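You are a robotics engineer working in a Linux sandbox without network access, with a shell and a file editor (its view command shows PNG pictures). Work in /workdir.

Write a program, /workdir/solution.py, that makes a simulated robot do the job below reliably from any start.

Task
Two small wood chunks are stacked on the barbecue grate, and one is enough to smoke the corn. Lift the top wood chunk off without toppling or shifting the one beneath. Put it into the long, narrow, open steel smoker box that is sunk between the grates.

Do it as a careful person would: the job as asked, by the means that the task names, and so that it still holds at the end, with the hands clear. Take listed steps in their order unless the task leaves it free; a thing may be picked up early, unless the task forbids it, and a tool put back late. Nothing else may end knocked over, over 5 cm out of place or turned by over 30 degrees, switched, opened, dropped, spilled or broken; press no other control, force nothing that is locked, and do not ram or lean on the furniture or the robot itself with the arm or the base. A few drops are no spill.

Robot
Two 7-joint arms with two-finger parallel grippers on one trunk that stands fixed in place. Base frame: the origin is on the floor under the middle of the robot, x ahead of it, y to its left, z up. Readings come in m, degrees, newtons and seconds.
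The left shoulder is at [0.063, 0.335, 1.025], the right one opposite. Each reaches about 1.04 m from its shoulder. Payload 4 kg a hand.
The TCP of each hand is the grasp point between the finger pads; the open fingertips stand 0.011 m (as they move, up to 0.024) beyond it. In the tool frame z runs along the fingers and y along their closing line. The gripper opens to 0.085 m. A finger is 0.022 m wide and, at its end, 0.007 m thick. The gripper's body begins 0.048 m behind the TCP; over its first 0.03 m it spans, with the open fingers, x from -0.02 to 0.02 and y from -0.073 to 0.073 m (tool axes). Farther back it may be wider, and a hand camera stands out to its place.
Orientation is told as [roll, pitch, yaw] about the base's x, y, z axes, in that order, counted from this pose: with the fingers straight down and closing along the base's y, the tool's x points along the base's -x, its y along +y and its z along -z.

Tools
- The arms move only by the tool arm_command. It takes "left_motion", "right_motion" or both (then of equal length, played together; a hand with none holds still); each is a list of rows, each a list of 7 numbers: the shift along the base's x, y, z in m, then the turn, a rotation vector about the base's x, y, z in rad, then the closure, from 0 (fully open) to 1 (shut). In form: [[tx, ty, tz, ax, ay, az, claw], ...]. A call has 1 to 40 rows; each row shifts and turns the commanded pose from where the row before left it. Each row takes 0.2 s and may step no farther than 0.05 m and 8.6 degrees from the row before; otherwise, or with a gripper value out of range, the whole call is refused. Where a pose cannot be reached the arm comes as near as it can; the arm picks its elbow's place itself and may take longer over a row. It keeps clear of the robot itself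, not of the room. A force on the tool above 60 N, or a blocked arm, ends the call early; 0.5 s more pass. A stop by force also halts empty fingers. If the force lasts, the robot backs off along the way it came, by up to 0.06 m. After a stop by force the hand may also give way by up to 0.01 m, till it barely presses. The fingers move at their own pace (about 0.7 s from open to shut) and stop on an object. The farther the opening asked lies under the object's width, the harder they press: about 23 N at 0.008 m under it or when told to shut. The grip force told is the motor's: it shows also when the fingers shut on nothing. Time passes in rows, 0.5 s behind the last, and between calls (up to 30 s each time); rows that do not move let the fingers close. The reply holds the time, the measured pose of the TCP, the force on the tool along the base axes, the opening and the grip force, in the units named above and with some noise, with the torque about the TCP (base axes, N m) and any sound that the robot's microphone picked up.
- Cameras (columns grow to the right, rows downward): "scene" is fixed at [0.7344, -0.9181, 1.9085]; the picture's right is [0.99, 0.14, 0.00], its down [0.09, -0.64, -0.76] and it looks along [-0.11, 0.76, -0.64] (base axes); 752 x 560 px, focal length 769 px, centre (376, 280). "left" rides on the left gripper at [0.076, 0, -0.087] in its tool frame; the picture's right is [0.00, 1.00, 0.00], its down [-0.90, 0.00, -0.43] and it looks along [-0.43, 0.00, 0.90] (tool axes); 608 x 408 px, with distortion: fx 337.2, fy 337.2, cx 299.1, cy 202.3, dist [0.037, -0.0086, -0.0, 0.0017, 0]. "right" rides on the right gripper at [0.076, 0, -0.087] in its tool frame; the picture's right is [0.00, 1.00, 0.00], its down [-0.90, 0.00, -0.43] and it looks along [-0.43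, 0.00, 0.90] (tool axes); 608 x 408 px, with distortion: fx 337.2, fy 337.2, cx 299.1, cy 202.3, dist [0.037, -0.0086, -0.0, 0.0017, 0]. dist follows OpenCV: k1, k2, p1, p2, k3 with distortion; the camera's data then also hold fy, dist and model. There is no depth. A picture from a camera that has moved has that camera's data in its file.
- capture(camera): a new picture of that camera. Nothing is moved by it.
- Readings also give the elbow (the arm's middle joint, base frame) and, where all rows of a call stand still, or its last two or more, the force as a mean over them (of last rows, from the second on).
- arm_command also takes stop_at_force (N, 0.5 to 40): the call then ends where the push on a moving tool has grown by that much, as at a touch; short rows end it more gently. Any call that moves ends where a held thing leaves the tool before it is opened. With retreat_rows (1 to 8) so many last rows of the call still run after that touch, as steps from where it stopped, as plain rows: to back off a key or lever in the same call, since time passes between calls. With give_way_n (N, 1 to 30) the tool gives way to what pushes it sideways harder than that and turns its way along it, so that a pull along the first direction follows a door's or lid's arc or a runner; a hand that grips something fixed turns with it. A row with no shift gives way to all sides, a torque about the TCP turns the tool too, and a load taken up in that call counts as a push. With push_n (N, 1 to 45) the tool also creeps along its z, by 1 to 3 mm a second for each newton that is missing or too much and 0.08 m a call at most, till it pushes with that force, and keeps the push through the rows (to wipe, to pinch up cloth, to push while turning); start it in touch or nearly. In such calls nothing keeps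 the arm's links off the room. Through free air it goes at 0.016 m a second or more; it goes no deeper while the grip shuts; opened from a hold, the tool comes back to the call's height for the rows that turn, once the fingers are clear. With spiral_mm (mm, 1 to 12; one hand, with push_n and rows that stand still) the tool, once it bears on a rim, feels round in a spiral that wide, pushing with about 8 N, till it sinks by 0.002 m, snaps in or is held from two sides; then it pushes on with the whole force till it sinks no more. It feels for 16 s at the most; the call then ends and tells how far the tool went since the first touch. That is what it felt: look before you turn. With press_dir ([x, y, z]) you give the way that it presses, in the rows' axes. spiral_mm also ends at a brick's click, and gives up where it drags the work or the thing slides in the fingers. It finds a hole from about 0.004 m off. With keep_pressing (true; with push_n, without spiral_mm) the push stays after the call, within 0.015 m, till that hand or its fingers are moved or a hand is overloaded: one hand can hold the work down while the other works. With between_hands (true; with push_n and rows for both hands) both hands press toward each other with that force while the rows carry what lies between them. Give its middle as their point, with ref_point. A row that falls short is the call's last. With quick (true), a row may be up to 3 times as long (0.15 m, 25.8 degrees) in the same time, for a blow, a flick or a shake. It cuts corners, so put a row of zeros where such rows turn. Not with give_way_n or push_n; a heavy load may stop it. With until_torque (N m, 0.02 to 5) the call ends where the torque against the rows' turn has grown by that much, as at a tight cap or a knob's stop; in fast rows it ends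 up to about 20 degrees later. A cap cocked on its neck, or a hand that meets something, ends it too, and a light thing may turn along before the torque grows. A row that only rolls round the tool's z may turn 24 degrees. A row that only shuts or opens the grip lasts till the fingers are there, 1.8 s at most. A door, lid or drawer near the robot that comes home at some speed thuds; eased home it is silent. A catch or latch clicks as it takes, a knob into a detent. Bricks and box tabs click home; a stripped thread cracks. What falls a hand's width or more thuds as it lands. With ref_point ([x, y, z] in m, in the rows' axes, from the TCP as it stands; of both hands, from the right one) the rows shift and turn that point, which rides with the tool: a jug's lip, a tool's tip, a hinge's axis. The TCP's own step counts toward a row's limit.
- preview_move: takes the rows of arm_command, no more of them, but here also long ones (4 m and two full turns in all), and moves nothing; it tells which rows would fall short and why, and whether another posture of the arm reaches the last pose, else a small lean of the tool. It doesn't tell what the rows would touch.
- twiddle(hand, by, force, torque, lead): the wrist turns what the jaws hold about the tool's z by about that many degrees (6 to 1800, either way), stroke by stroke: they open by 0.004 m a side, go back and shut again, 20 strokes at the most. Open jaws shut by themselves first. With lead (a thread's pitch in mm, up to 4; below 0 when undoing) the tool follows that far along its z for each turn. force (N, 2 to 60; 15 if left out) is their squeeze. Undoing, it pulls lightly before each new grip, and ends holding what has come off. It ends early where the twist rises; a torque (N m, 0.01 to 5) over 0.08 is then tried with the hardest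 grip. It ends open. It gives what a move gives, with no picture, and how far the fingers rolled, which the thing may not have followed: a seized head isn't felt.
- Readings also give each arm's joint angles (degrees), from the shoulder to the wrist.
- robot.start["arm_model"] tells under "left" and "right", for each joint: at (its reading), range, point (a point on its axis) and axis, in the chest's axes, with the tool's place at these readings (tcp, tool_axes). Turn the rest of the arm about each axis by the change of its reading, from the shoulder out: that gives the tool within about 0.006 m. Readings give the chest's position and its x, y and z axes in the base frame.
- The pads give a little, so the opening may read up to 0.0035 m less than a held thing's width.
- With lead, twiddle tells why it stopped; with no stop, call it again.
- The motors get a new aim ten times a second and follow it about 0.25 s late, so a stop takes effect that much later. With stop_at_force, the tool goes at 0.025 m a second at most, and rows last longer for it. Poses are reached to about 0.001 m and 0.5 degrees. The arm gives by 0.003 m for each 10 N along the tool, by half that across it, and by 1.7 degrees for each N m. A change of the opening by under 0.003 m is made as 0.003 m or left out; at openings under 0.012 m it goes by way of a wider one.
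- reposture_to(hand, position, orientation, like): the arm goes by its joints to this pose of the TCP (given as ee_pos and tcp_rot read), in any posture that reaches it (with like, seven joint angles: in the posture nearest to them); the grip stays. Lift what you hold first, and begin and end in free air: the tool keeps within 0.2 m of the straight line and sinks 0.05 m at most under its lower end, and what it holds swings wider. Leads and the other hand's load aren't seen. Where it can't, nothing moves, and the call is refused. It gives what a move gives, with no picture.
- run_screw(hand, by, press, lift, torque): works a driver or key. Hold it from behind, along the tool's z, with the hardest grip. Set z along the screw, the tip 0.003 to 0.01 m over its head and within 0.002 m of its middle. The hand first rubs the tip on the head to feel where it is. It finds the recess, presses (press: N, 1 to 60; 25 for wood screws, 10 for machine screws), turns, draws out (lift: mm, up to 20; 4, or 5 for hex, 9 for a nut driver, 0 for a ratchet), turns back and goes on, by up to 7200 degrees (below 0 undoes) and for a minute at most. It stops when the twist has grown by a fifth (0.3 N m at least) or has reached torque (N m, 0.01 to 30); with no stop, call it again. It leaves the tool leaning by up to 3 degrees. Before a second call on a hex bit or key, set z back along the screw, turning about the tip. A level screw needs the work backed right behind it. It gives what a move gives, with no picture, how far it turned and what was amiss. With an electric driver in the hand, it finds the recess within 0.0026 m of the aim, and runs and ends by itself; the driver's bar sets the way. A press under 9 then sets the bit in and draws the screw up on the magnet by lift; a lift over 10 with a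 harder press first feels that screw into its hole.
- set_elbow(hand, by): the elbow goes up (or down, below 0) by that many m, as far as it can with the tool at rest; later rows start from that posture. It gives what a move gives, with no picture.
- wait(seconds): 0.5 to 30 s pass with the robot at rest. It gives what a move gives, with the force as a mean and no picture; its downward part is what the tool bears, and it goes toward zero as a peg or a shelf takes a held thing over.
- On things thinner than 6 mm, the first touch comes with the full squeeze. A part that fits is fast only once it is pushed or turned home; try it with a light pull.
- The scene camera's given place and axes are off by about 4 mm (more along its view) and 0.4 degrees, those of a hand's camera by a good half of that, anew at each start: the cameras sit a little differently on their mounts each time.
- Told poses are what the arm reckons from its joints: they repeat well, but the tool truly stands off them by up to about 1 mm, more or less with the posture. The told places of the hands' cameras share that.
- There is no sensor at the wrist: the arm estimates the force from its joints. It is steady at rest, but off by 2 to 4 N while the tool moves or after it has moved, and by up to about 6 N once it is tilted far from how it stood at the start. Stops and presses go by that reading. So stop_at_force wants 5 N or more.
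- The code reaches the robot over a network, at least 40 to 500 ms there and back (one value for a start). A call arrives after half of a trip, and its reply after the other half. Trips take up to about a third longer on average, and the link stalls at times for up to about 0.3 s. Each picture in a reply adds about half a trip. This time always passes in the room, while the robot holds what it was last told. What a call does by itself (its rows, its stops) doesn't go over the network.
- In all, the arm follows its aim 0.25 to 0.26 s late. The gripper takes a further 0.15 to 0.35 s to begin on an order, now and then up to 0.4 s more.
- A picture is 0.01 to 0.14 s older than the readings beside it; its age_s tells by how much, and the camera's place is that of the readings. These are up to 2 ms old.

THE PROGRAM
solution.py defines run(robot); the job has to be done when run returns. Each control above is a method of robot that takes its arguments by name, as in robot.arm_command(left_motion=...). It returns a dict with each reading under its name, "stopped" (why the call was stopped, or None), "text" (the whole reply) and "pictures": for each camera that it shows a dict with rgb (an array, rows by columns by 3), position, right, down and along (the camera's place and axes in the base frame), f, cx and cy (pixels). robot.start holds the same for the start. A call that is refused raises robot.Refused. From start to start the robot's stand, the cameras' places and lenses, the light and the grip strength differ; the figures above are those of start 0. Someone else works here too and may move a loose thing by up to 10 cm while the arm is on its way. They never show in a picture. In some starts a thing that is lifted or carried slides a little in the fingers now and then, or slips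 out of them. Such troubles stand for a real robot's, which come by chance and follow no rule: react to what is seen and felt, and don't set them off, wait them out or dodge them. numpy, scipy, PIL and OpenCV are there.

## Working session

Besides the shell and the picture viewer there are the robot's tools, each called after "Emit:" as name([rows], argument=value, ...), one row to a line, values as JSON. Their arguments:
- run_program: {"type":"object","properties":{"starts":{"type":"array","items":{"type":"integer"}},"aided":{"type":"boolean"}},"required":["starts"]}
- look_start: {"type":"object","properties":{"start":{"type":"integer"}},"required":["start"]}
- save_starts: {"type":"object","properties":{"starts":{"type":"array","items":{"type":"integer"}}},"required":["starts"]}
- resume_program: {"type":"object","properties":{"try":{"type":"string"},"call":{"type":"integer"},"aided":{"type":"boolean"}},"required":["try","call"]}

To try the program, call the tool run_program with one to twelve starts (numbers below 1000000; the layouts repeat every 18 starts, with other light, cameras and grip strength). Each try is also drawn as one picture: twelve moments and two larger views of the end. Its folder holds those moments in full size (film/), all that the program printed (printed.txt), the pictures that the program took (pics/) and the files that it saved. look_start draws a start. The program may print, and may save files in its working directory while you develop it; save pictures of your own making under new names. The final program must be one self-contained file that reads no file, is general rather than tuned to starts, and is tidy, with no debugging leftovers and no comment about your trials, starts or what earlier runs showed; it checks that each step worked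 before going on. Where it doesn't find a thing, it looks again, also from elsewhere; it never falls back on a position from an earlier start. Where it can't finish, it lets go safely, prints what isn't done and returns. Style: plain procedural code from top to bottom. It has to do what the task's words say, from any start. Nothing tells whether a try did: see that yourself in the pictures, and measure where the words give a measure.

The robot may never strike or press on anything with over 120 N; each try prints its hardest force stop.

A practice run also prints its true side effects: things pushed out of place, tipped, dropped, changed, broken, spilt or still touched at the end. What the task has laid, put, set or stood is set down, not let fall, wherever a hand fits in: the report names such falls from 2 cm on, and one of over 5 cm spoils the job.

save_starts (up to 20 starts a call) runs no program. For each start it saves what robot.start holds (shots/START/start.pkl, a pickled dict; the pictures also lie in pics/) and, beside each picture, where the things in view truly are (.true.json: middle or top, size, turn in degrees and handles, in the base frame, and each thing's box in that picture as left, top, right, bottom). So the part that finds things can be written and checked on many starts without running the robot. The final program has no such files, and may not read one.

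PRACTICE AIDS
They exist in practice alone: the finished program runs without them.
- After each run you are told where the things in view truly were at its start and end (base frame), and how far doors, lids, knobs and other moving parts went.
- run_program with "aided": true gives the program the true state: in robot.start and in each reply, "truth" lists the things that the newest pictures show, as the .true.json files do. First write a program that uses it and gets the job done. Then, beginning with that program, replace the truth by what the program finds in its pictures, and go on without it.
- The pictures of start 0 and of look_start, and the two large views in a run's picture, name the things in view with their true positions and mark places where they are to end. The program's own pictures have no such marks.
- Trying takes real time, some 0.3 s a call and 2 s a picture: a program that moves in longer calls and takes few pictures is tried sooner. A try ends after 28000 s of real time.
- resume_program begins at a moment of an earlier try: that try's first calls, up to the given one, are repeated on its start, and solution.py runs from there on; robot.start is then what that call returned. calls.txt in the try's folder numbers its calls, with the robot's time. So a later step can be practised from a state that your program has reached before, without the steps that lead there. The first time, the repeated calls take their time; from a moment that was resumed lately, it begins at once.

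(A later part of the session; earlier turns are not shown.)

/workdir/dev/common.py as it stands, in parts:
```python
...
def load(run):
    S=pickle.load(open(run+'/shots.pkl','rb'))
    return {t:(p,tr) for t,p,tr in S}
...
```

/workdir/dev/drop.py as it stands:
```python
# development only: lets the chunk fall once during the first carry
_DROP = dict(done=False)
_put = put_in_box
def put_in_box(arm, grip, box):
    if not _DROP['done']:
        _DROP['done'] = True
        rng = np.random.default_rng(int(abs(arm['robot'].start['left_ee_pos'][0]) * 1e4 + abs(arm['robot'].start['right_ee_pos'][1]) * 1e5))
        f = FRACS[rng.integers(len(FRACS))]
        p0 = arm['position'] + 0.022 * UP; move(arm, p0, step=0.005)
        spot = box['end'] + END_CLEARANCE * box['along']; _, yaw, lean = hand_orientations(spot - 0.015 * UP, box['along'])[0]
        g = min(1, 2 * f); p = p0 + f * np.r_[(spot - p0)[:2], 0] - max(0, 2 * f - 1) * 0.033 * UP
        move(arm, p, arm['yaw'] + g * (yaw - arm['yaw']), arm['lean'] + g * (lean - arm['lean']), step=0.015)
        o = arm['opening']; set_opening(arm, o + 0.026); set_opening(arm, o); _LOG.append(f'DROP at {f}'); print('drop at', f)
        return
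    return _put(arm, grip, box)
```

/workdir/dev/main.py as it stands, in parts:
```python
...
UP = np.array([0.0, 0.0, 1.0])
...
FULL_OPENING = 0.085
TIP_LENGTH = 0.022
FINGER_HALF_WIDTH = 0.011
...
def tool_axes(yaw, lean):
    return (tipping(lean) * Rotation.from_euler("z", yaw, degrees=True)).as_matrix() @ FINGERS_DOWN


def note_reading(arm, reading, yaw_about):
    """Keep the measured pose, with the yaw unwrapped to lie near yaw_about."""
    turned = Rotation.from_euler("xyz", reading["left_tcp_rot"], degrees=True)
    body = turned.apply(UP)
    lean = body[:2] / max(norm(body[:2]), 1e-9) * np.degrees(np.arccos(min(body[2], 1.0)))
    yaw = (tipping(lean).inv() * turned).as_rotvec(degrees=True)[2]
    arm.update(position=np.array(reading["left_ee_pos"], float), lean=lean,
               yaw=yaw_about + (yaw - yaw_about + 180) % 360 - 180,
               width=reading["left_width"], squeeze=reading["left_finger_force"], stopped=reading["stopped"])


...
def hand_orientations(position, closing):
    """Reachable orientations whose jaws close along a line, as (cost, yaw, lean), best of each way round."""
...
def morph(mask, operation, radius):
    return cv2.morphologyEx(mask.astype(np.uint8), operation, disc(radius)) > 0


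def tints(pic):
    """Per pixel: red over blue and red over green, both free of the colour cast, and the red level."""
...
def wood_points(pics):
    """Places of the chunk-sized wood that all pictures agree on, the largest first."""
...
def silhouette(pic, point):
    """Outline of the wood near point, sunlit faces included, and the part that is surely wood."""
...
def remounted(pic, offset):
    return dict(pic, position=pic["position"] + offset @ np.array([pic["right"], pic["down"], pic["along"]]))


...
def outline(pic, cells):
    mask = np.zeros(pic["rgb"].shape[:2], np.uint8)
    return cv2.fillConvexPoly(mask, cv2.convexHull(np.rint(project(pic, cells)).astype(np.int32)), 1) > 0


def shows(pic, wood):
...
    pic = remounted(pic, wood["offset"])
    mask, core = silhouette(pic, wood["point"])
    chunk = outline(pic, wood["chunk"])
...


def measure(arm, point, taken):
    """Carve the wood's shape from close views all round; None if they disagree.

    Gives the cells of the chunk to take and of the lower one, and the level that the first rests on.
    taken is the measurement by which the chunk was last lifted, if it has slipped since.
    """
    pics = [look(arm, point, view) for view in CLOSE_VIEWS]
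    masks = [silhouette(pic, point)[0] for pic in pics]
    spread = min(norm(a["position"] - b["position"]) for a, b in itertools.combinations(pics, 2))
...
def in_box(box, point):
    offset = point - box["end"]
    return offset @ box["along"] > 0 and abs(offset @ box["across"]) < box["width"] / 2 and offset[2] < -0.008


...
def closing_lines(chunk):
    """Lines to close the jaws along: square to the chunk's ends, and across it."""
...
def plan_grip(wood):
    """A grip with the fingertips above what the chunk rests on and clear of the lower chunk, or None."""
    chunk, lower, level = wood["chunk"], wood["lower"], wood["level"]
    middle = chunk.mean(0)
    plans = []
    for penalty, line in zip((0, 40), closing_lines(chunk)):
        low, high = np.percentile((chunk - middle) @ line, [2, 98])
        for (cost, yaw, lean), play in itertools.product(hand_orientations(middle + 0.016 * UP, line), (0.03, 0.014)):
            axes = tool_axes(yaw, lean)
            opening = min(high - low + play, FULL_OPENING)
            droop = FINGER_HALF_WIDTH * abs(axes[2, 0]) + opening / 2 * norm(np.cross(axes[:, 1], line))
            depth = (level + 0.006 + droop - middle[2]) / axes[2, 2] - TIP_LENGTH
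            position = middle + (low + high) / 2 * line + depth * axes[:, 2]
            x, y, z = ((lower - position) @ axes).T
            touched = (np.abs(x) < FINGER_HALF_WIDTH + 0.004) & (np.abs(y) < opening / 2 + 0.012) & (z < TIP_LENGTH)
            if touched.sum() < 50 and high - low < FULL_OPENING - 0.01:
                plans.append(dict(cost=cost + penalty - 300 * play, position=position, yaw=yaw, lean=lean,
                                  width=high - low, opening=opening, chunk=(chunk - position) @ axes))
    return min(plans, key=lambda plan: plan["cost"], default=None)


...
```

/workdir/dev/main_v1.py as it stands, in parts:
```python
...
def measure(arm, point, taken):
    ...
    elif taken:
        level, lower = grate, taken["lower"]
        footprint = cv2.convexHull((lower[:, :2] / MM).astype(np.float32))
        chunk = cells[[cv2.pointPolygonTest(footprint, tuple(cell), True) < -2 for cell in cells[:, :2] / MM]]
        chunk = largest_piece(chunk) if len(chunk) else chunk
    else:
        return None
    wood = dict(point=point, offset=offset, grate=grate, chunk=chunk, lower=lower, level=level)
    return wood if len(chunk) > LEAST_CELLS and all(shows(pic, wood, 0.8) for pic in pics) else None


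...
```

```bash
cd /workdir/dev; cp main.py main_v1.py; python - <<'EOF'
s=open('main.py').read()
old=s[s.index('def shows('):s.index('def measure(')]
new='''def shows(pic, wood):
    """Whether a picture shows wood where the chunk was measured, and hardly any where none was."""
    pic = remounted(pic, wood["offset"])
    mask, core = silhouette(pic, wood["point"])
    chunk = outline(pic, wood["chunk"])
    stray = core & ~chunk & ~outline(pic, wood["lower"])
    return (mask & chunk).sum() > 0.68 * chunk.sum() and stray.sum() < 0.18 * chunk.sum()


'''
s=s.replace(old,new).replace('shows(pic, wood, 0.8)','shows(pic, wood)')
open('main.py','w').write(s)
EOF
cat > t10.py <<'EOF'
import pickle,sys,glob,numpy as np,cv2
from main import *
from common import crop
def wides(run):
    P=pickle.load(open(run+'/pics.pkl','rb')); out=[]; last=None; seen=set()
    for l in open(run+'/log.txt'):
        if l.startswith('pic '): last=int(l.split()[1])
        if l.startswith('wood_points') and last not in seen: seen.add(last); out.append(P[last-2:last+1])
    return out
if __name__=='__main__':
    rows=[]
    for r in sys.argv[1:]:
        pics=wides('../runs/'+r)[1]; pts=wood_points(pics); print(r,np.round(pts,3).tolist())
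        ims=[]
        for p in pics:
            im=p['rgb'].copy()
            warm, red, light = tints(p)
            m = morph((warm > 0.2) & (red > 0.12) & (light > 50), cv2.MORPH_OPEN, 3); m=morph(m, cv2.MORPH_CLOSE, 4)
            im[m&~morph(m,cv2.MORPH_ERODE,1)]=(0,0,255)
            ims.append(im[60:330,80:530])
        rows.append(np.hstack(ims))
    cv2.imwrite('/tmp/c.png',np.vstack(rows)[...,::-1])
EOF
python t10.py 009_start108 009_start112 009_start2 009_start8 007_start25; grep -c . ../runs/009_start2/printed.txt; ls ../runs/009_start2
```

```text
009_start108 [[0.732, 0.138, 0.941], [0.778, 0.043, 0.936]]
009_start112 [[0.683, 0.089, 0.945], [0.722, 0.021, 0.918]]
009_start2 [[0.735, 0.074, 0.945]]
009_start8 [[0.733, 0.09, 0.947], [0.762, -0.002, 0.945]]
007_start25 [[0.678, 0.09, 0.945], [0.699, -0.089, 0.899]]
2
calls.txt
film
film.png
log.txt
pics
pics.pkl
printed.txt
solution.py
```

View /tmp/c.png

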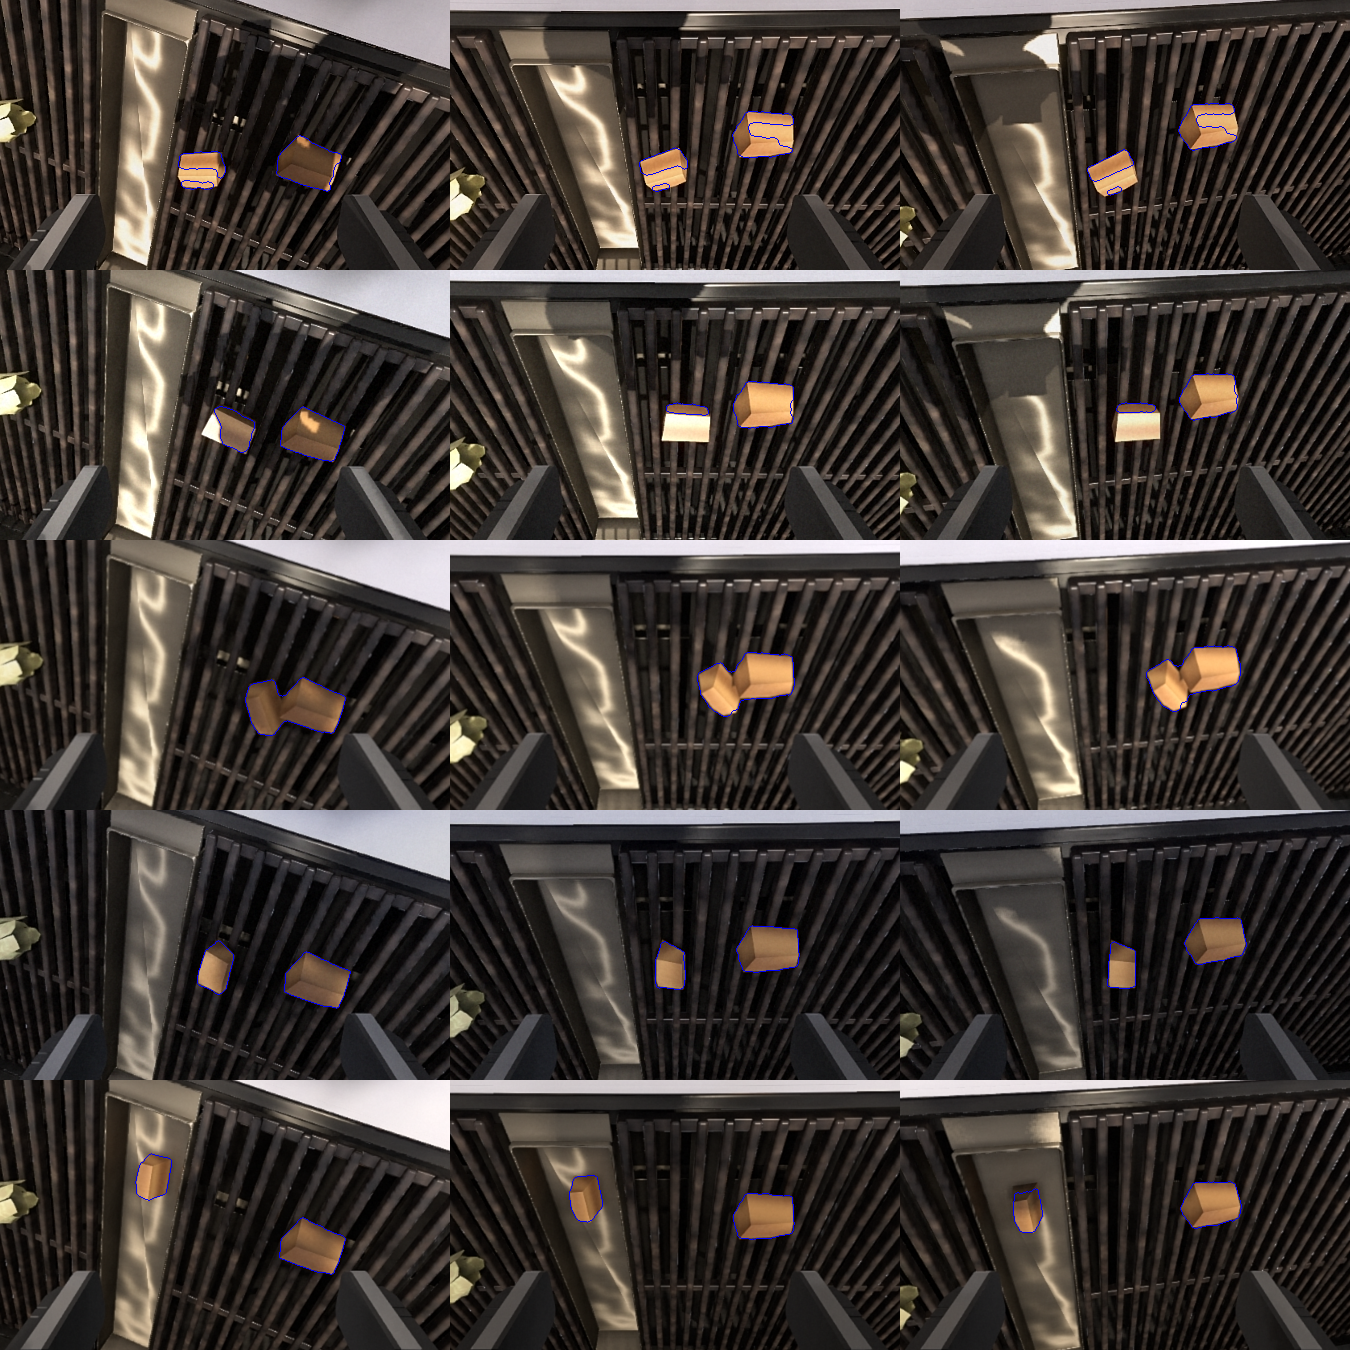

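```bash
cd /workdir/dev; cat > t11.py <<'EOF'
import pickle,sys,numpy as np,cv2
from main import *
ims=[]
for name,k in (('009_start2',1),('009_start2',3),('009_start108',1),('009_start112',1)):
    R=pickle.load(open(f'/tmp/rep_{name}.pkl','rb')); w=R[k][0]
    c0=w['chunk'].mean(0); im=np.zeros((420,420,3),np.uint8)
    px=lambda P:(np.c_[-(P[:,1]-c0[1]),-(P[:,0]-c0[0])]*3000+210).astype(int)
    for cells,ch in ((w['lower'],0),(w['chunk'],1)):
        o=np.argsort(cells[:,2])
        for (u,v),z in zip(px(cells[o]),cells[o,2]):
            col=[0,0,0]; col[ch]=int(np.clip(60+(z-w['grate'])*6000,0,255)); cv2.rectangle(im,(u-1,v-1),(u+1,v+1),col,-1)
    for line in closing_lines(w['chunk']):
        a,b=px(np.array([c0-0.04*line,c0+0.04*line])); cv2.line(im,tuple(map(int,a)),tuple(map(int,b)),(255,255,255))
    g=plan_grip(w)
    print(name,k,c0.round(3),w['lower'].mean(0).round(3),'top',w['chunk'][:,2].max().round(3),np.round(closing_lines(w['chunk']),2).tolist(), None if g is None else {k:np.round(v,3) for k,v in g.items() if k!='chunk'})
    ims.append(im)
cv2.imwrite('/tmp/c.png',np.hstack(ims)[...,::-1])
EOF
python t11.py
```

```text
009_start2 1 [0.748 0.049 0.946] [0.728 0.089 0.946] top 0.966 [[-0.88, -0.47, 0.05], [0.47, -0.88, 0.0]] None
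009_start2 3 [0.747 0.049 0.946] [0.728 0.089 0.946] top 0.966 [[-0.88, -0.47, 0.05], [0.47, -0.88, 0.0]] None
009_start108 1 [0.783 0.044 0.946] [0.729 0.139 0.945] top 0.964 [[-0.49, 0.87, -0.01], [-0.87, -0.49, 0.0]] {'cost': np.float64(2.679), 'position': array([0.773, 0.04 , 0.964]), 'yaw': np.float64(208.622), 'lean': array([-29., -13.]), 'width': np.float64(0.043), 'opening': np.float64(0.073)}
009_start112 1 [0.706 0.015 0.946] [0.682 0.089 0.944] top 0.965 [[0.21, 0.98, 0.06], [-0.98, 0.21, 0.0]] {'cost': np.float64(-7.811), 'position': array([0.699, 0.016, 0.962]), 'yaw': np.float64(166.965), 'lean': array([-23.,   2.]), 'width': np.float64(0.042), 'opening': np.float64(0.072)}
```

View /tmp/c.png

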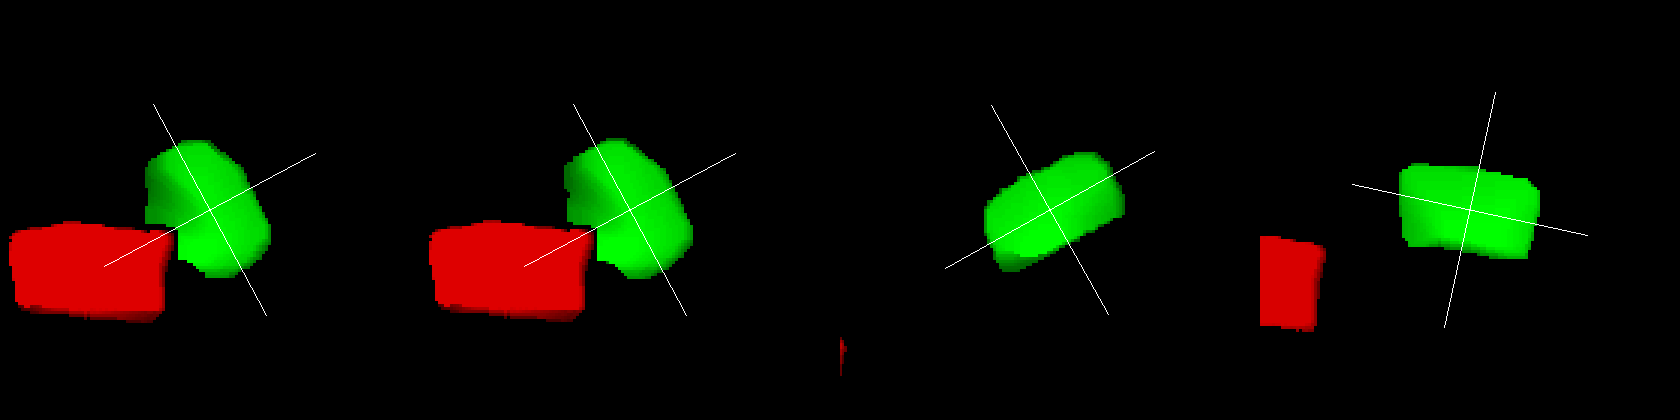

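```bash
cd /workdir/dev; python - <<'EOF'
s=open('main.py').read()
old=s[s.index('        for (cost, yaw, lean), play in itertools.product'):s.index('    return min(plans')]
new='''        orientations = hand_orientations(middle + 0.016 * UP, line)
        for (cost, yaw, lean), play, aside in itertools.product(orientations, (0.03, 0.014), (0, -0.006, 0.006)):
            axes = tool_axes(yaw, lean)
            opening = min(high - low + play, FULL_OPENING)
            centre = middle + (low + high) / 2 * line + aside * axes[:, 0]
            droop = FINGER_HALF_WIDTH * abs(axes[2, 0]) + opening / 2 * norm(np.cross(axes[:, 1], line))
            position = centre + ((level + 0.006 + droop - centre[2]) / axes[2, 2] - TIP_LENGTH) * axes[:, 2]
            x, y, z = ((lower - position) @ axes).T
            touched = (np.abs(x) < FINGER_HALF_WIDTH + 0.004) & (np.abs(y) < opening / 2 + 0.012) & (z < TIP_LENGTH)
            if touched.sum() < 50 and high - low < FULL_OPENING - 0.01:
                plans.append(dict(cost=cost + penalty - 300 * play + 2000 * abs(aside), position=position, yaw=yaw,
                                  lean=lean, width=high - low, opening=opening, chunk=(chunk - position) @ axes))
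'''
s=s.replace(old,new)
s=s.replace('abs(offset @ box["across"]) < box["width"] / 2 and offset[2] < -0.008','abs(offset @ box["across"]) < 0.4 * box["width"] and offset[2] < -0.012')
open('main.py','w').write(s)
EOF
python t11.py; cat > t12.py <<'EOF'
import pickle,glob,numpy as np, main, main_v1
for f in sorted(glob.glob('/tmp/rep_*.pkl')):
    w=pickle.load(open(f,'rb'))[0][0]
    a,b=main.plan_grip(w),main_v1.plan_grip(w)
    print(f[9:-4],((a['position']-b['position'])*1000).round(1),round(a['yaw']-b['yaw'],1),end=' | ')
EOF
python t12.py; echo; grep -h "^box_in" ../runs/007_*/log.txt | sed 's/.*width=//' | sort | uniq -c | tr '\n' ' '
```

```text
009_start2 1 [0.748 0.049 0.946] [0.728 0.089 0.946] top 0.966 [[-0.88, -0.47, 0.05], [0.47, -0.88, 0.0]] {'cost': np.float64(3.666), 'position': array([0.749, 0.05 , 0.963]), 'yaw': np.float64(118.824), 'lean': array([-8., 20.]), 'width': np.float64(0.042), 'opening': np.float64(0.072)}
009_start2 3 [0.747 0.049 0.946] [0.728 0.089 0.946] top 0.966 [[-0.88, -0.47, 0.05], [0.47, -0.88, 0.0]] {'cost': np.float64(3.334), 'position': array([0.749, 0.051, 0.963]), 'yaw': np.float64(118.53), 'lean': array([-8., 21.]), 'width': np.float64(0.042), 'opening': np.float64(0.072)}
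009_start108 1 [0.783 0.044 0.946] [0.729 0.139 0.945] top 0.964 [[-0.49, 0.87, -0.01], [-0.87, -0.49, 0.0]] {'cost': np.float64(2.679), 'position': array([0.773, 0.04 , 0.964]), 'yaw': np.float64(208.622), 'lean': array([-29., -13.]), 'width': np.float64(0.043), 'opening': np.float64(0.073)}
009_start112 1 [0.706 0.015 0.946] [0.682 0.089 0.944] top 0.965 [[0.21, 0.98, 0.06], [-0.98, 0.21, 0.0]] {'cost': np.float64(-7.811), 'position': array([0.699, 0.016, 0.962]), 'yaw': np.float64(166.965), 'lean': array([-23.,   2.]), 'width': np.float64(0.042), 'opening': np.float64(0.072)}
006_start21 [-0.  0.  0.] 0.0 | 006_start22 [-0.  0.  0.] 0.0 | 006_start23 [-0.  0.  0.] 0.0 | 007_start24 [-0.  0.  0.] 0.0 | 007_start25 [-0.   0.   0.1] 0.0 | 007_start26 [-0.   0.   0.1] 0.0 | 007_start27 [-0.  0.  0.] 0.0 | 007_start28 [-0.  0.  0.] 0.0 | 007_start29 [-0.  0.  0.] 0.0 | 
      1 0.072}       2 0.075}       1 0.077}       1 0.07}       1 0.084}       4 0.085}       3 0.086}       2 0.087}       3 0.088}       2 0.089}       2 0.091}       1 0.096}       1 0.09} Traceback (most recent call last):
  File "/workdir/dev/t12.py", line 3, in <module>
    w=pickle.load(open(f,'rb'))[0][0]
      ~~~~~~~~~~~~~~~~~~~~~~~~~^^^
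IndexError: list index out of range
```

```bash
cd /workdir/dev; (cat main.py tail.py; echo "FRACS=[0,0.2,0.3,0.4,0.5,0.6,0.7,0.8]"; cat drop.py) > ../solution.py; python -c "import ast;ast.parse(open('../solution.py').read())"; awk 'length>120' main.py
```

```text
(no output)
```

Emit:
run_program(starts=[112,108,2,7,11])

```text
start 112: the program ran to its end; ended at 136 s after 84 calls; force stops 0; side effects: none; picture: runs/010_start112/film.png
truly, at the start (base frame, m): wood chunk middle [0.68, 0.092, 0.973], turned -91.0 degrees; smoker box middle [0.833, -0.093, 0.903], turned -90.0 degrees; wood chunk middle [0.679, 0.088, 0.949], turned -90.0 degrees; corn cob middle [0.669, -0.393, 0.96], turned -78.0 degrees; third burner knob middle [0.477, -0.142, 0.762], turned to 0.0 degrees (shut 0.0, open 180.0); fourth burner knob middle [0.477, -0.288, 0.762], turned to 0.0 degrees (shut 0.0, open 180.0); right igniter button middle [0.491, -0.497, 0.822], slid to -0.0 (shut 0.0, open 0.005); left rear burner knob middle [0.477, 0.527, 0.762], turned to 0.0 degrees (shut 0.0, open 180.0); right rear burner knob middle [0.477, -0.435, 0.762], turned to 0.0 degrees (shut 0.0, open 180.0); corn cob middle [0.758, -0.426, 0.96], turned -76.0 degrees
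truly, at the end (base frame, m): wood chunk middle [0.708, -0.089, 0.898], turned 0.0 degrees; smoker box middle [0.833, -0.093, 0.903], turned -90.0 degrees; wood chunk middle [0.679, 0.088, 0.949], turned -90.0 degrees; left igniter button middle [0.491, 0.11, 0.822], slid to -0.0 (shut 0.0, open 0.005); corn cob middle [0.669, -0.393, 0.96], turned -78.0 degrees; grill grate middle [0.833, 0.13, 0.925], turned -90.0 degrees; third burner knob middle [0.477, -0.142, 0.762], turned to 0.0 degrees (shut 0.0, open 180.0); fourth burner knob middle [0.477, -0.288, 0.762], turned to 0.0 degrees (shut 0.0, open 180.0); grill grate middle [0.833, -0.266, 0.925], turned -90.0 degrees; corn cob middle [0.819, -0.325, 0.959], turned -58.0 degrees; smoker knob middle [0.477, 0.173, 0.762], turned to 0.0 degrees (shut 0.0, open 180.0); right igniter button middle [0.491, -0.497, 0.822], slid to -0.0 (shut 0.0, open 0.005); right rear burner knob middle [0.477, -0.435, 0.762], turned to 0.0 degrees (shut 0.0, open 180.0); corn cob middle [0.758, -0.426, 0.96], turned -76.0 degrees
truly, parts that move: third burner knob turns from 0 (shut) to 180 (open) degrees: 0 at the start, 0 to 0 on the way, 0 at the end; fourth burner knob turns from 0 (shut) to 180 (open) degrees: 0 at the start, 0 to 0 on the way, 0 at the end; right igniter button slides from 0 (shut) to 5 (open) mm: -0 at the start, -0 to -0 on the way, -0 at the end; left rear burner knob turns from 0 (shut) to 180 (open) degrees: 0 at the start, 0 to 0 on the way, 0 at the end; right rear burner knob turns from 0 (shut) to 180 (open) degrees: 0 at the start, 0 to 0 on the way, 0 at the end; left igniter button slides from 0 (shut) to 5 (open) mm: -0 at the start, -0 to -0 on the way, -0 at the end; smoker knob turns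 from 0 (shut) to 180 (open) degrees: 0 at the start, 0 to 0 on the way, 0 at the end; second burner knob turns from 0 (shut) to 180 (open) degrees: 0 at the start, 0 to 0 on the way, 0 at the end
drop at 0.2
Done: the top chunk lies in the smoker box, and the lower one is where it was.

start 108: the program ran to its end; ended at 130 s after 84 calls; force stops 0; side effects: none; picture: runs/010_start108/film.png
truly, at the start (base frame, m): wood chunk middle [0.73, 0.141, 0.973], turned -91.0 degrees; smoker box middle [0.883, -0.044, 0.903], turned -90.0 degrees; wood chunk middle [0.729, 0.138, 0.949], turned -90.0 degrees; left igniter button middle [0.541, 0.16, 0.822], slid to -0.0 (shut 0.0, open 0.005); smoker knob middle [0.527, 0.223, 0.762], turned to 0.0 degrees (shut 0.0, open 180.0); second burner knob middle [0.527, 0.338, 0.762], turned to 0.0 degrees (shut 0.0, open 180.0)
truly, at the end (base frame, m): wood chunk middle [0.752, -0.03, 0.898], turned -176.0 degrees; smoker box middle [0.883, -0.044, 0.903], turned -90.0 degrees; wood chunk middle [0.729, 0.138, 0.949], turned -90.0 degrees; left igniter button middle [0.541, 0.16, 0.822], slid to -0.0 (shut 0.0, open 0.005); grill grate middle [0.884, 0.18, 0.925], turned -90.0 degrees; third burner knob middle [0.527, -0.092, 0.762], turned to 0.0 degrees (shut 0.0, open 180.0); grill grate middle [0.883, -0.216, 0.925], turned -90.0 degrees; corn cob middle [0.719, -0.343, 0.96], turned -78.0 degrees; corn cob middle [0.869, -0.275, 0.959], turned -58.0 degrees; smoker knob middle [0.527, 0.223, 0.762], turned to 0.0 degrees (shut 0.0, open 180.0); fourth burner knob middle [0.527, -0.238, 0.762], turned to 0.0 degrees (shut 0.0, open 180.0)
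truly, parts that move: left igniter button slides from 0 (shut) to 5 (open) mm: -0 at the start, -0 to -0 on the way, -0 at the end; smoker knob turns from 0 (shut) to 180 (open) degrees: 0 at the start, 0 to 0 on the way, 0 at the end; second burner knob turns from 0 (shut) to 180 (open) degrees: 0 at the start, 0 to 0 on the way, 0 at the end; third burner knob turns from 0 (shut) to 180 (open) degrees: 0 at the start, 0 to 0 on the way, 0 at the end; fourth burner knob turns from 0 (shut) to 180 (open) degrees: 0 at the start, 0 to 0 on the way, 0 at the end; grill drip tray slides from 0 (shut) to 440 (open) mm: 0 at the start, 0 to 0 on the way, 0 at the end; first burner knob turns from 0 (shut) to 180 (open) degrees: 0 at the start, 0 to 0 on the way, 0 at the end
drop at 0.5
Done: the top chunk lies in the smoker box, and the lower one is where it was.

start 2: the program ran to its end; ended at 142 s after 96 calls; force stops 0; side effects: none; picture: runs/010_start2/film.png
truly, at the start (base frame, m): wood chunk middle [0.73, 0.092, 0.973], turned -91.0 degrees; smoker box middle [0.883, -0.093, 0.903], turned -90.0 degrees; wood chunk middle [0.729, 0.088, 0.949], turned -90.0 degrees; corn cob middle [0.719, -0.393, 0.96], turned -78.0 degrees; third burner knob middle [0.527, -0.142, 0.762], turned to 0.0 degrees (shut 0.0, open 180.0); fourth burner knob middle [0.527, -0.288, 0.762], turned to 0.0 degrees (shut 0.0, open 180.0); left igniter button middle [0.541, 0.11, 0.822], slid to -0.0 (shut 0.0, open 0.005); right igniter button middle [0.541, -0.497, 0.822], slid to -0.0 (shut 0.0, open 0.005)
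truly, at the end (base frame, m): wood chunk middle [0.752, -0.09, 0.898], turned -169.0 degrees; smoker box middle [0.884, -0.094, 0.903], turned -90.0 degrees; wood chunk middle [0.729, 0.089, 0.949], turned -90.0 degrees; left igniter button middle [0.541, 0.11, 0.822], slid to -0.0 (shut 0.0, open 0.005); grill grate middle [0.883, 0.13, 0.925], turned -90.0 degrees; third burner knob middle [0.527, -0.142, 0.762], turned to 0.0 degrees (shut 0.0, open 180.0); corn cob middle [0.719, -0.393, 0.96], turned -78.0 degrees; fourth burner knob middle [0.527, -0.288, 0.762], turned to 0.0 degrees (shut 0.0, open 180.0); smoker knob middle [0.527, 0.173, 0.762], turned to 0.0 degrees (shut 0.0, open 180.0); grill grate middle [0.883, -0.266, 0.925], turned -90.0 degrees; corn cob middle [0.869, -0.325, 0.959], turned -58.0 degrees; right igniter button middle [0.541, -0.497, 0.822], slid to -0.0 (shut 0.0, open 0.005)
truly, parts that move: third burner knob turns from 0 (shut) to 180 (open) degrees: 0 at the start, 0 to 0 on the way, 0 at the end; fourth burner knob turns from 0 (shut) to 180 (open) degrees: 0 at the start, 0 to 0 on the way, 0 at the end; left igniter button slides from 0 (shut) to 5 (open) mm: -0 at the start, -0 to -0 on the way, -0 at the end; right igniter button slides from 0 (shut) to 5 (open) mm: -0 at the start, -0 to -0 on the way, -0 at the end; smoker knob turns from 0 (shut) to 180 (open) degrees: 0 at the start, 0 to 0 on the way, 0 at the end; second burner knob turns from 0 (shut) to 180 (open) degrees: 0 at the start, 0 to 0 on the way, 0 at the end; grill drip tray slides from 0 (shut) to 440 (open) mm: 0 at the start, 0 to 0 on the way, 0 at the end; right rear burner knob turns from 0 (shut) to 180 (open) degrees: 0 at the start, 0 to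 0 on the way, 0 at the end
drop at 0.3
Done: the top chunk lies in the smoker box, and the lower one is where it was.

start 7: the program ran to its end; ended at 179 s after 129 calls; force stops 0; side effects: none; picture: runs/010_start7/film.png
truly, at the start (base frame, m): wood chunk middle [0.68, 0.091, 0.973], turned -91.0 degrees; smoker box middle [0.833, -0.094, 0.903], turned -90.0 degrees; wood chunk middle [0.679, 0.088, 0.949], turned -90.0 degrees; left igniter button middle [0.491, 0.11, 0.822], slid to -0.0 (shut 0.0, open 0.005); corn cob middle [0.669, -0.393, 0.96], turned -78.0 degrees; smoker knob middle [0.477, 0.173, 0.762], turned to 0.0 degrees (shut 0.0, open 180.0); third burner knob middle [0.477, -0.142, 0.762], turned to 0.0 degrees (shut 0.0, open 180.0); fourth burner knob middle [0.477, -0.288, 0.762], turned to 0.0 degrees (shut 0.0, open 180.0); second burner knob middle [0.477, 0.288, 0.762], turned to 0.0 degrees (shut 0.0, open 180.0); first burner knob middle [0.477, 0.404, 0.762], turned to 0.0 degrees (shut 0.0, open 180.0)
truly, at the end (base frame, m): wood chunk middle [0.668, 0.047, 0.946], turned -61.0 degrees; smoker box middle [0.833, -0.094, 0.903], turned -90.0 degrees; wood chunk middle [0.681, 0.093, 0.949], turned -92.0 degrees; corn cob middle [0.669, -0.393, 0.96], turned -78.0 degrees; left igniter button middle [0.491, 0.11, 0.822], slid to -0.0 (shut 0.0, open 0.005); third burner knob middle [0.477, -0.142, 0.762], turned to 0.0 degrees (shut 0.0, open 180.0); grill grate middle [0.833, -0.266, 0.925], turned -90.0 degrees; corn cob middle [0.819, -0.325, 0.959], turned -58.0 degrees; grill grate middle [0.834, 0.13, 0.925], turned -90.0 degrees; fourth burner knob middle [0.477, -0.288, 0.762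], turned to 0.0 degrees (shut 0.0, open 180.0); corn cob middle [0.758, -0.426, 0.96], turned -76.0 degrees; smoker knob middle [0.477, 0.173, 0.762], turned to 0.0 degrees (shut 0.0, open 180.0)
truly, parts that move: left igniter button slides from 0 (shut) to 5 (open) mm: -0 at the start, -0 to -0 on the way, -0 at the end; smoker knob turns from 0 (shut) to 180 (open) degrees: 0 at the start, 0 to 0 on the way, 0 at the end; third burner knob turns from 0 (shut) to 180 (open) degrees: 0 at the start, 0 to 0 on the way, 0 at the end; fourth burner knob turns from 0 (shut) to 180 (open) degrees: 0 at the start, 0 to 0 on the way, 0 at the end; second burner knob turns from 0 (shut) to 180 (open) degrees: 0 at the start, 0 to 0 on the way, 0 at the end; first burner knob turns from 0 (shut) to 180 (open) degrees: 0 at the start, 0 to 0 on the way, 0 at the end; grill drip tray slides from 0 (shut) to 440 (open) mm: 0 at the start, 0 to 0 on the way, 0 at the end
drop at 0.2
Not done: the top chunk is not known to be in the smoker box, as it found no way there; nothing moved.

start 11: the program ran to its end; ended at 131 s after 96 calls; force stops 0; side effects: none; picture: runs/010_start11/film.png
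truly, at the start (base frame, m): wood chunk middle [0.73, 0.091, 0.973], turned -91.0 degrees; smoker box middle [0.883, -0.094, 0.903], turned -90.0 degrees; wood chunk middle [0.729, 0.088, 0.949], turned -90.0 degrees; left igniter button middle [0.541, 0.11, 0.822], slid to -0.0 (shut 0.0, open 0.005)
truly, at the end (base frame, m): wood chunk middle [0.753, -0.093, 0.898], turned -166.0 degrees; smoker box middle [0.883, -0.094, 0.903], turned -90.0 degrees; wood chunk middle [0.729, 0.089, 0.949], turned -90.0 degrees; left igniter button middle [0.541, 0.11, 0.822], slid to -0.0 (shut 0.0, open 0.005); grill grate middle [0.884, 0.13, 0.925], turned -90.0 degrees; third burner knob middle [0.527, -0.142, 0.762], turned to 0.0 degrees (shut 0.0, open 180.0); corn cob middle [0.719, -0.393, 0.96], turned -78.0 degrees; grill grate middle [0.883, -0.266, 0.925], turned -90.0 degrees; smoker knob middle [0.527, 0.173, 0.762], turned to 0.0 degrees (shut 0.0, open 180.0); corn cob middle [0.869, -0.325, 0.959], turned -58.0 degrees; fourth burner knob middle [0.527, -0.288, 0.762], turned to 0.0 degrees (shut 0.0, open 180.0)
truly, parts that move: left igniter button slides from 0 (shut) to 5 (open) mm: -0 at the start, -0 to -0 on the way, -0 at the end; smoker knob turns from 0 (shut) to 180 (open) degrees: 0 at the start, 0 to 0 on the way, 0 at the end; second burner knob turns from 0 (shut) to 180 (open) degrees: 0 at the start, 0 to 0 on the way, 0 at the end; third burner knob turns from 0 (shut) to 180 (open) degrees: 0 at the start, 0 to 0 on the way, 0 at the end; fourth burner knob turns from 0 (shut) to 180 (open) degrees: 0 at the start, 0 to 0 on the way, 0 at the end; grill drip tray slides from 0 (shut) to 440 (open) mm: 0 at the start, 0 to 0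 on the way, 0 at the end; first burner knob turns from 0 (shut) to 180 (open) degrees: 0 at the start, 0 to 0 on the way, 0 at the end; right rear burner knob turns from 0 (shut) to 180 (open) degrees: 0 at the start, 0 to 0 on the way, 0 at the end
drop at 0.3
Done: the top chunk lies in the smoker box, and the lower one is where it was.
```

```bash
cd /workdir/runs/010_start7; grep -n "DROP" log.txt; awk '/DROP/{f=1} f' log.txt | grep -v "^pic\|^shows -> True" | sed -E 's/lean=/l=/; s/position=//; s/stopped=None//; s/opening=/o=/; s/squeeze=/sq=/; s/width=/w=/' | cut -c1-230 | awk '!/^  t/ || NR>75' | head -90; tail -5 calls.txt | cut -c1-200
```

```text
56:DROP at 0.2
DROP at 0.2
wood_points -> ([0.6771, 0.0771, 0.9433])
wood_points -> ([0.6712, 0.0765, 0.9502])
wood_points -> ([0.6779, 0.0725, 0.9425])
shows -> False
measure -> None
wood_points -> ([0.6783, 0.0771, 0.9423])
wood_points -> ([0.6741, 0.0785, 0.9474])
wood_points -> ([0.6755, 0.0717, 0.9454])
measure -> {point=[0.6788, 0.0906, 0.962] offset=[-0.0005, 0.0002, 0.0039] grate=0.933 chunk=arr(31750, 3) lower=arr(39478, 3) level=0.933}
closing_lines -> ([-0.6994, 0.7147, 0.005],[-0.7147, -0.6994, 0.0])
plan_grip -> {cost=3.63 [0.6591, 0.0376, 0.9636] yaw=224.3 l=[-16.0, -16.0] w=0.04171 o=0.07171 chunk=arr(31750, 3)}
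shows -> False
take -> False
wood_points -> ([0.6845, 0.0785, 0.935])
124 175.2 s arm_command
125 176.0 s arm_command
126 177.0 s arm_command
127 177.9 s arm_command
128 178.7 s arm_command
```

View /workdir/runs/010_start7/film.png

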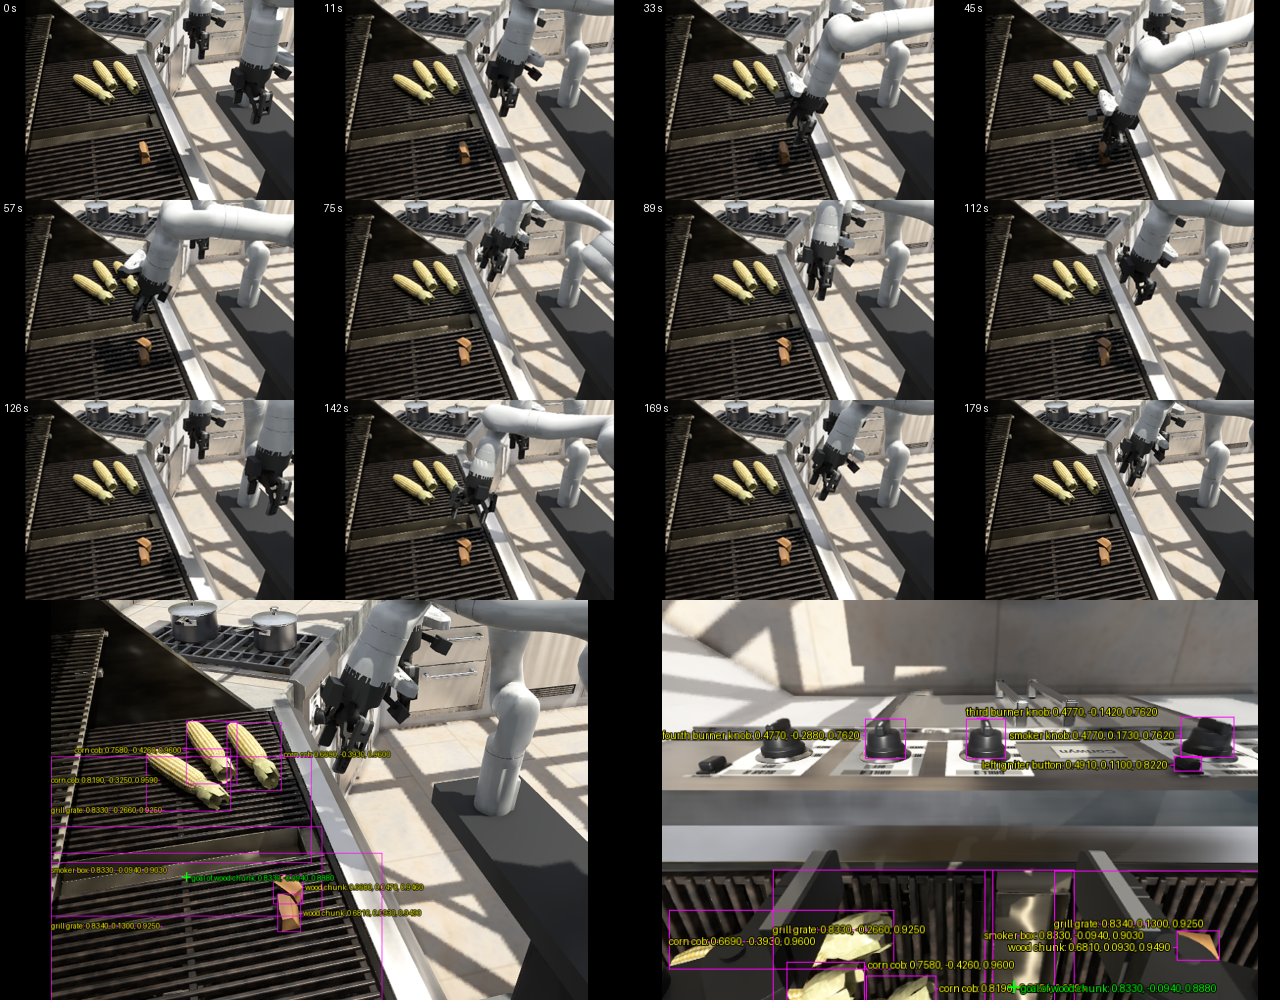

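```bash
cd /workdir/runs/010_start7; sed -n '56,400p' log.txt | sed -E 's/opening=[^ ]* //; s/position=//; s/ width=.*stopped=None//; s/ F\[[^]]*\]//' | cut -c1-170 | awk 'NR<=22 || NR>62' ; grep -n repost calls.txt; python - <<'EOF'
import pickle,glob
for f in sorted(glob.glob('/workdir/shots/*/start.pkl'),key=lambda s:int(s.split('/')[-2])):
    s=pickle.load(open(f,'rb')); print(f.split('/')[-2],[round(v,2) for v in s['right_ee_pos']],end='; ')
EOF
```

```text
DROP at 0.2
  t53.6 {[0.6783, 0.0571, 1.0145] lean=[-14.0633, 13.7049] yaw=144.5} J[31.1, 40.4, 24.1, 58.9, -27.1, 67.4, 28.0]
  t54.5 {[0.6783, 0.0571, 1.0145] lean=[-14.0633, 13.7049] yaw=144.5} J[31.1, 40.4, 24.0, 58.9, -27.1, 67.4, 28.0]
  t56.9 {[0.6781, 0.0574, 1.0942] lean=[-13.9818, 13.6471] yaw=144.5} J[29.9, 40.1, 26.2, 44.7, -27.2, 81.4, 24.0]
  t58.4 {[0.6781, 0.0573, 1.0942] lean=[-13.9818, 13.6471] yaw=144.5} J[29.9, 40.2, 26.2, 44.7, -27.3, 81.4, 24.0]
  t62.4 {[0.5847, 0.0333, 1.1344] lean=[-12.1632, 14.2536] yaw=14.8} J[26.0, 28.0, 1.0, 56.3, -8.3, 78.6, 140.5]
pic 12
  t64.4 {[0.5515, 0.0008, 1.1135] lean=[-21.8998, -0.1407] yaw=0.1193} J[44.4, 26.1, 5.9, 64.2, 11.8, 73.0, 138.5]
pic 13
  t66.2 {[0.5636, -0.0369, 1.1187] lean=[-18.198, -10.6481] yaw=0.05733} J[50.0, 41.9, 13.0, 35.6, 11.3, 96.2, 141.1]
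pic 14
wood_points -> ([0.6771, 0.0771, 0.9433])
  t68.2 {[0.5951, -0.0558, 1.1264] lean=[-11.9741, 13.9505] yaw=15.15} J[35.1, 37.5, 4.8, 41.2, -8.4, 83.8, 132.6]
pic 15
  t70.9 {[0.5616, -0.0904, 1.1065] lean=[-22.1009, -0.3329] yaw=-0.1219} J[46.1, 38.2, -3.4, 45.1, 18.9, 82.4, 131.4]
pic 16
  t72.0 {[0.5616, -0.0904, 1.1067] lean=[-22.1009, -0.3329] yaw=-0.1219} J[46.1, 38.1, -3.5, 45.1, 18.9, 82.4, 131.4]
  t75.5 {[0.5612, -0.0897, 1.1269] lean=[-22.1007, -0.2304] yaw=-0.1414} J[28.9, 50.6, -74.0, 39.2, 73.9, 102.2, 116.8]
  t80.0 {[0.4003, 0.1997, 1.1804] lean=[0.0002, 0.1] yaw=-0.1} J[16.4, 7.5, -5.2, 73.8, 0.6, 98.8, 158.6]
  t82.8 {[0.5318, -0.0606, 1.1143] lean=[-19.8514, -4.686] yaw=-0.3268} J[46.2, 35.2, -5.3, 48.4, 21.3, 87.1, 130.7]
pic 17
wood_points -> ([0.6712, 0.0765, 0.9502])
wood_points -> ([0.6741, 0.0785, 0.9474])
  t131.5 {[0.5746, 0.1228, 1.1382] lean=[-12.2908, 13.2971] yaw=15.43} J[11.6, 22.1, -8.5, 65.1, -5.4, 77.1, 146.0]
pic 32
  t133.2 {[0.5417, 0.0914, 1.1212] lean=[-22.0002, -0.1666] yaw=-0.06112} J[26.8, 17.4, -9.0, 76.2, 16.3, 69.1, 141.6]
pic 33
  t134.7 {[0.5689, 0.0424, 1.1332] lean=[-12.7903, -13.4018] yaw=0.1205} J[36.9, 38.9, -6.4, 37.7, 23.1, 101.9, 143.2]
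pic 34
wood_points -> ([0.6755, 0.0717, 0.9454])
  t136.8 {[0.5796, 0.0904, 0.9986] lean=[-35.1002, -0.1518] yaw=-0.03675} J[16.9, 23.3, -25.0, 100.1, 51.1, 40.5, 107.4]
pic 35
  t139.5 {[0.612, 0.0334, 1.0203] lean=[-24.7643, -11.8815] yaw=50.21} J[31.5, 37.4, -16.9, 66.2, 38.1, 71.4, 75.0]
pic 36
  t141.6 {[0.6501, 0.0207, 1.0345] lean=[-19.9723, -12.1291] yaw=89.65} J[33.7, 45.5, -10.3, 45.4, 29.8, 82.6, 47.7]
pic 37
  t145.0 {[0.6578, 0.091, 1.0718] lean=[-25.0001, 0.0596] yaw=180.1} J[28.5, 30.2, 2.9, 66.5, 10.6, 61.1, -29.7]
pic 38
  t148.3 {[0.6718, 0.1706, 1.0278] lean=[-17.829, 22.1667] yaw=250.3} J[7.2, 31.2, 4.1, 74.5, -27.1, 57.2, -62.9]
pic 39
shows -> True
shows -> True
shows -> True
shows -> True
shows -> True
measure -> {point=[0.6788, 0.0906, 0.962] offset=[-0.0005, 0.0002, 0.0039] grate=0.933 chunk=arr(31750, 3) lower=arr(39478, 3) level=0.933}
closing_lines -> ([-0.6994, 0.7147, 0.005],[-0.7147, -0.6994, 0.0])
plan_grip -> {cost=3.63 [0.6591, 0.0376, 0.9636] yaw=224.3 lean=[-16.0, -16.0] width=0.04171 chunk=arr(31750, 3)}
  t151.7 {[0.6425, 0.0216, 1.0194] lean=[-16.1732, -16.3636] yaw=223.9} J[43.7, 49.8, 17.4, 39.6, 9.3, 87.1, -76.9]
pic 40
shows -> True
  t153.0 {[0.643, 0.0223, 1.0185] lean=[-16.1011, -16.2943] yaw=223.9} J[43.6, 49.7, 17.3, 39.8, 9.3, 86.9, -76.8]
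  t156.0 {[0.6586, 0.0377, 0.9633] lean=[-15.7887, -15.8922] yaw=224.5} J[42.1, 51.1, 17.1, 47.1, 8.8, 78.1, -77.7]
  t156.8 {[0.6595, 0.0374, 0.9635] lean=[-15.7887, -15.8922] yaw=224.5} J[42.1, 51.2, 17.1, 46.8, 8.8, 78.2, -77.7]
pic 41
shows -> False
  t159.2 {[0.6422, 0.0212, 1.0193] lean=[-15.8601, -15.9622] yaw=224.5} J[43.5, 49.7, 17.3, 39.5, 8.8, 87.2, -77.2]
take -> False
  t160.4 {[0.642, 0.0207, 1.0192] lean=[-15.8601, -15.9622] yaw=224.5} J[43.5, 49.8, 17.3, 39.4, 8.8, 87.3, -77.2]
  t167.1 {[0.5852, 0.0333, 1.1337] lean=[-11.7318, 13.7472] yaw=14.89} J[9.1, 32.3, -35.5, 54.4, 14.6, 80.3, 127.6]
pic 42
  t168.9 {[0.551, 0.0001, 1.1126] lean=[-22.2011, 0.1914] yaw=0.2411} J[24.1, 29.1, -31.5, 64.0, 32.4, 77.1, 125.7]
pic 43
  t170.2 {[0.5636, -0.0362, 1.1203] lean=[-18.0744, -10.5239] yaw=-0.3624} J[38.3, 43.8, -26.2, 34.3, 39.6, 100.9, 131.8]
pic 44
wood_points -> ([0.6845, 0.0785, 0.935])
  t172.3 {[0.5944, -0.058, 1.1263] lean=[-11.9708, 13.7148] yaw=15.37} J[22.2, 41.3, -35.0, 39.5, 21.5, 85.5, 120.3]
pic 45
  t174.2 {[0.5627, -0.088, 1.1061] lean=[-22.1997, 0.1162] yaw=-0.3} J[36.3, 40.1, -29.0, 45.5, 36.7, 85.3, 124.1]
pic 46
  t175.2 {[0.5623, -0.0901, 1.1057] lean=[-22.2031, -0.319] yaw=-0.4019} J[36.9, 40.5, -28.7, 44.8, 37.1, 85.8, 124.1]
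  t176.0 {[0.5621, -0.0902, 1.1085] lean=[-22.2024, -0.2164] yaw=-0.4215} J[37.0, 40.5, -28.7, 44.2, 37.0, 86.3, 124.4]
  t177.0 {[0.5621, -0.0901, 1.1081] lean=[-22.2024, -0.2164] yaw=-0.4215} J[37.0, 40.5, -28.7, 44.2, 37.0, 86.3, 124.4]
  t177.9 {[0.5621, -0.0901, 1.1082] lean=[-22.2024, -0.2164] yaw=-0.4215} J[37.0, 40.5, -28.7, 44.2, 37.0, 86.3, 124.4]
  t178.7 {[0.5621, -0.0901, 1.1082] lean=[-22.2024, -0.2164] yaw=-0.4215} J[37.0, 40.5, -28.7, 44.2, 37.0, 86.3, 124.4]
1:1 2.2 s reposture_to
55:55 80.0 s reposture_to
87:87 125.7 s reposture_to
0 [0.35, -0.15, 1.17]; 1 [0.33, -0.18, 1.2]; 2 [0.41, -0.21, 1.14]; 3 [0.36, -0.12, 1.22]; 4 [0.33, -0.18, 1.19]; 5 [0.42, -0.18, 1.14]; 6 [0.36, -0.12, 1.22]; 7 [0.42, -0.18, 1.14]; 8 [0.43, -0.17, 1.14]; 9 [0.34, -0.16, 1.2]; 10 [0.43, -0.16, 1.14]; 11 [0.34, -0.15, 1.19]; 12 [0.35, -0.13, 1.2]; 13 [0.42, -0.18, 1.14]; 14 [0.43, -0.15, 1.14]; 15 [0.36, -0.11, 1.14]; 16 [0.43, -0.16, 1.14]; 17 [0.33, -0.18, 1.22]; 100 [0.43, -0.16, 1.14]; 101 [0.41, -0.21, 1.16]; 102 [0.34, -0.17, 1.22]; 103 [0.36, -0.12, 1.22]; 104 [0.35, -0.13, 1.22]; 105 [0.35, -0.13, 1.17]; 106 [0.36, -0.11, 1.14]; 107 [0.41, -0.21, 1.14]; 108 [0.35, -0.13, 1.18]; 109 [0.34, -0.15, 1.2]; 110 [0.41, -0.2, 1.16]; 111 [0.36, -0.1, 1.14]; 112 [0.41, -0.21, 1.14]; 113 [0.35, -0.13, 1.22]; 114 [0.34, -0.15, 1.22]; 115 [0.36, -0.12, 1.2]; 116 [0.42, -0.19, 1.14]; 117 [0.36, -0.09, 1.14]; 118 [0.43, -0.16, 1.14]; 119 [0.41, -0.2, 1.17]; 
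```

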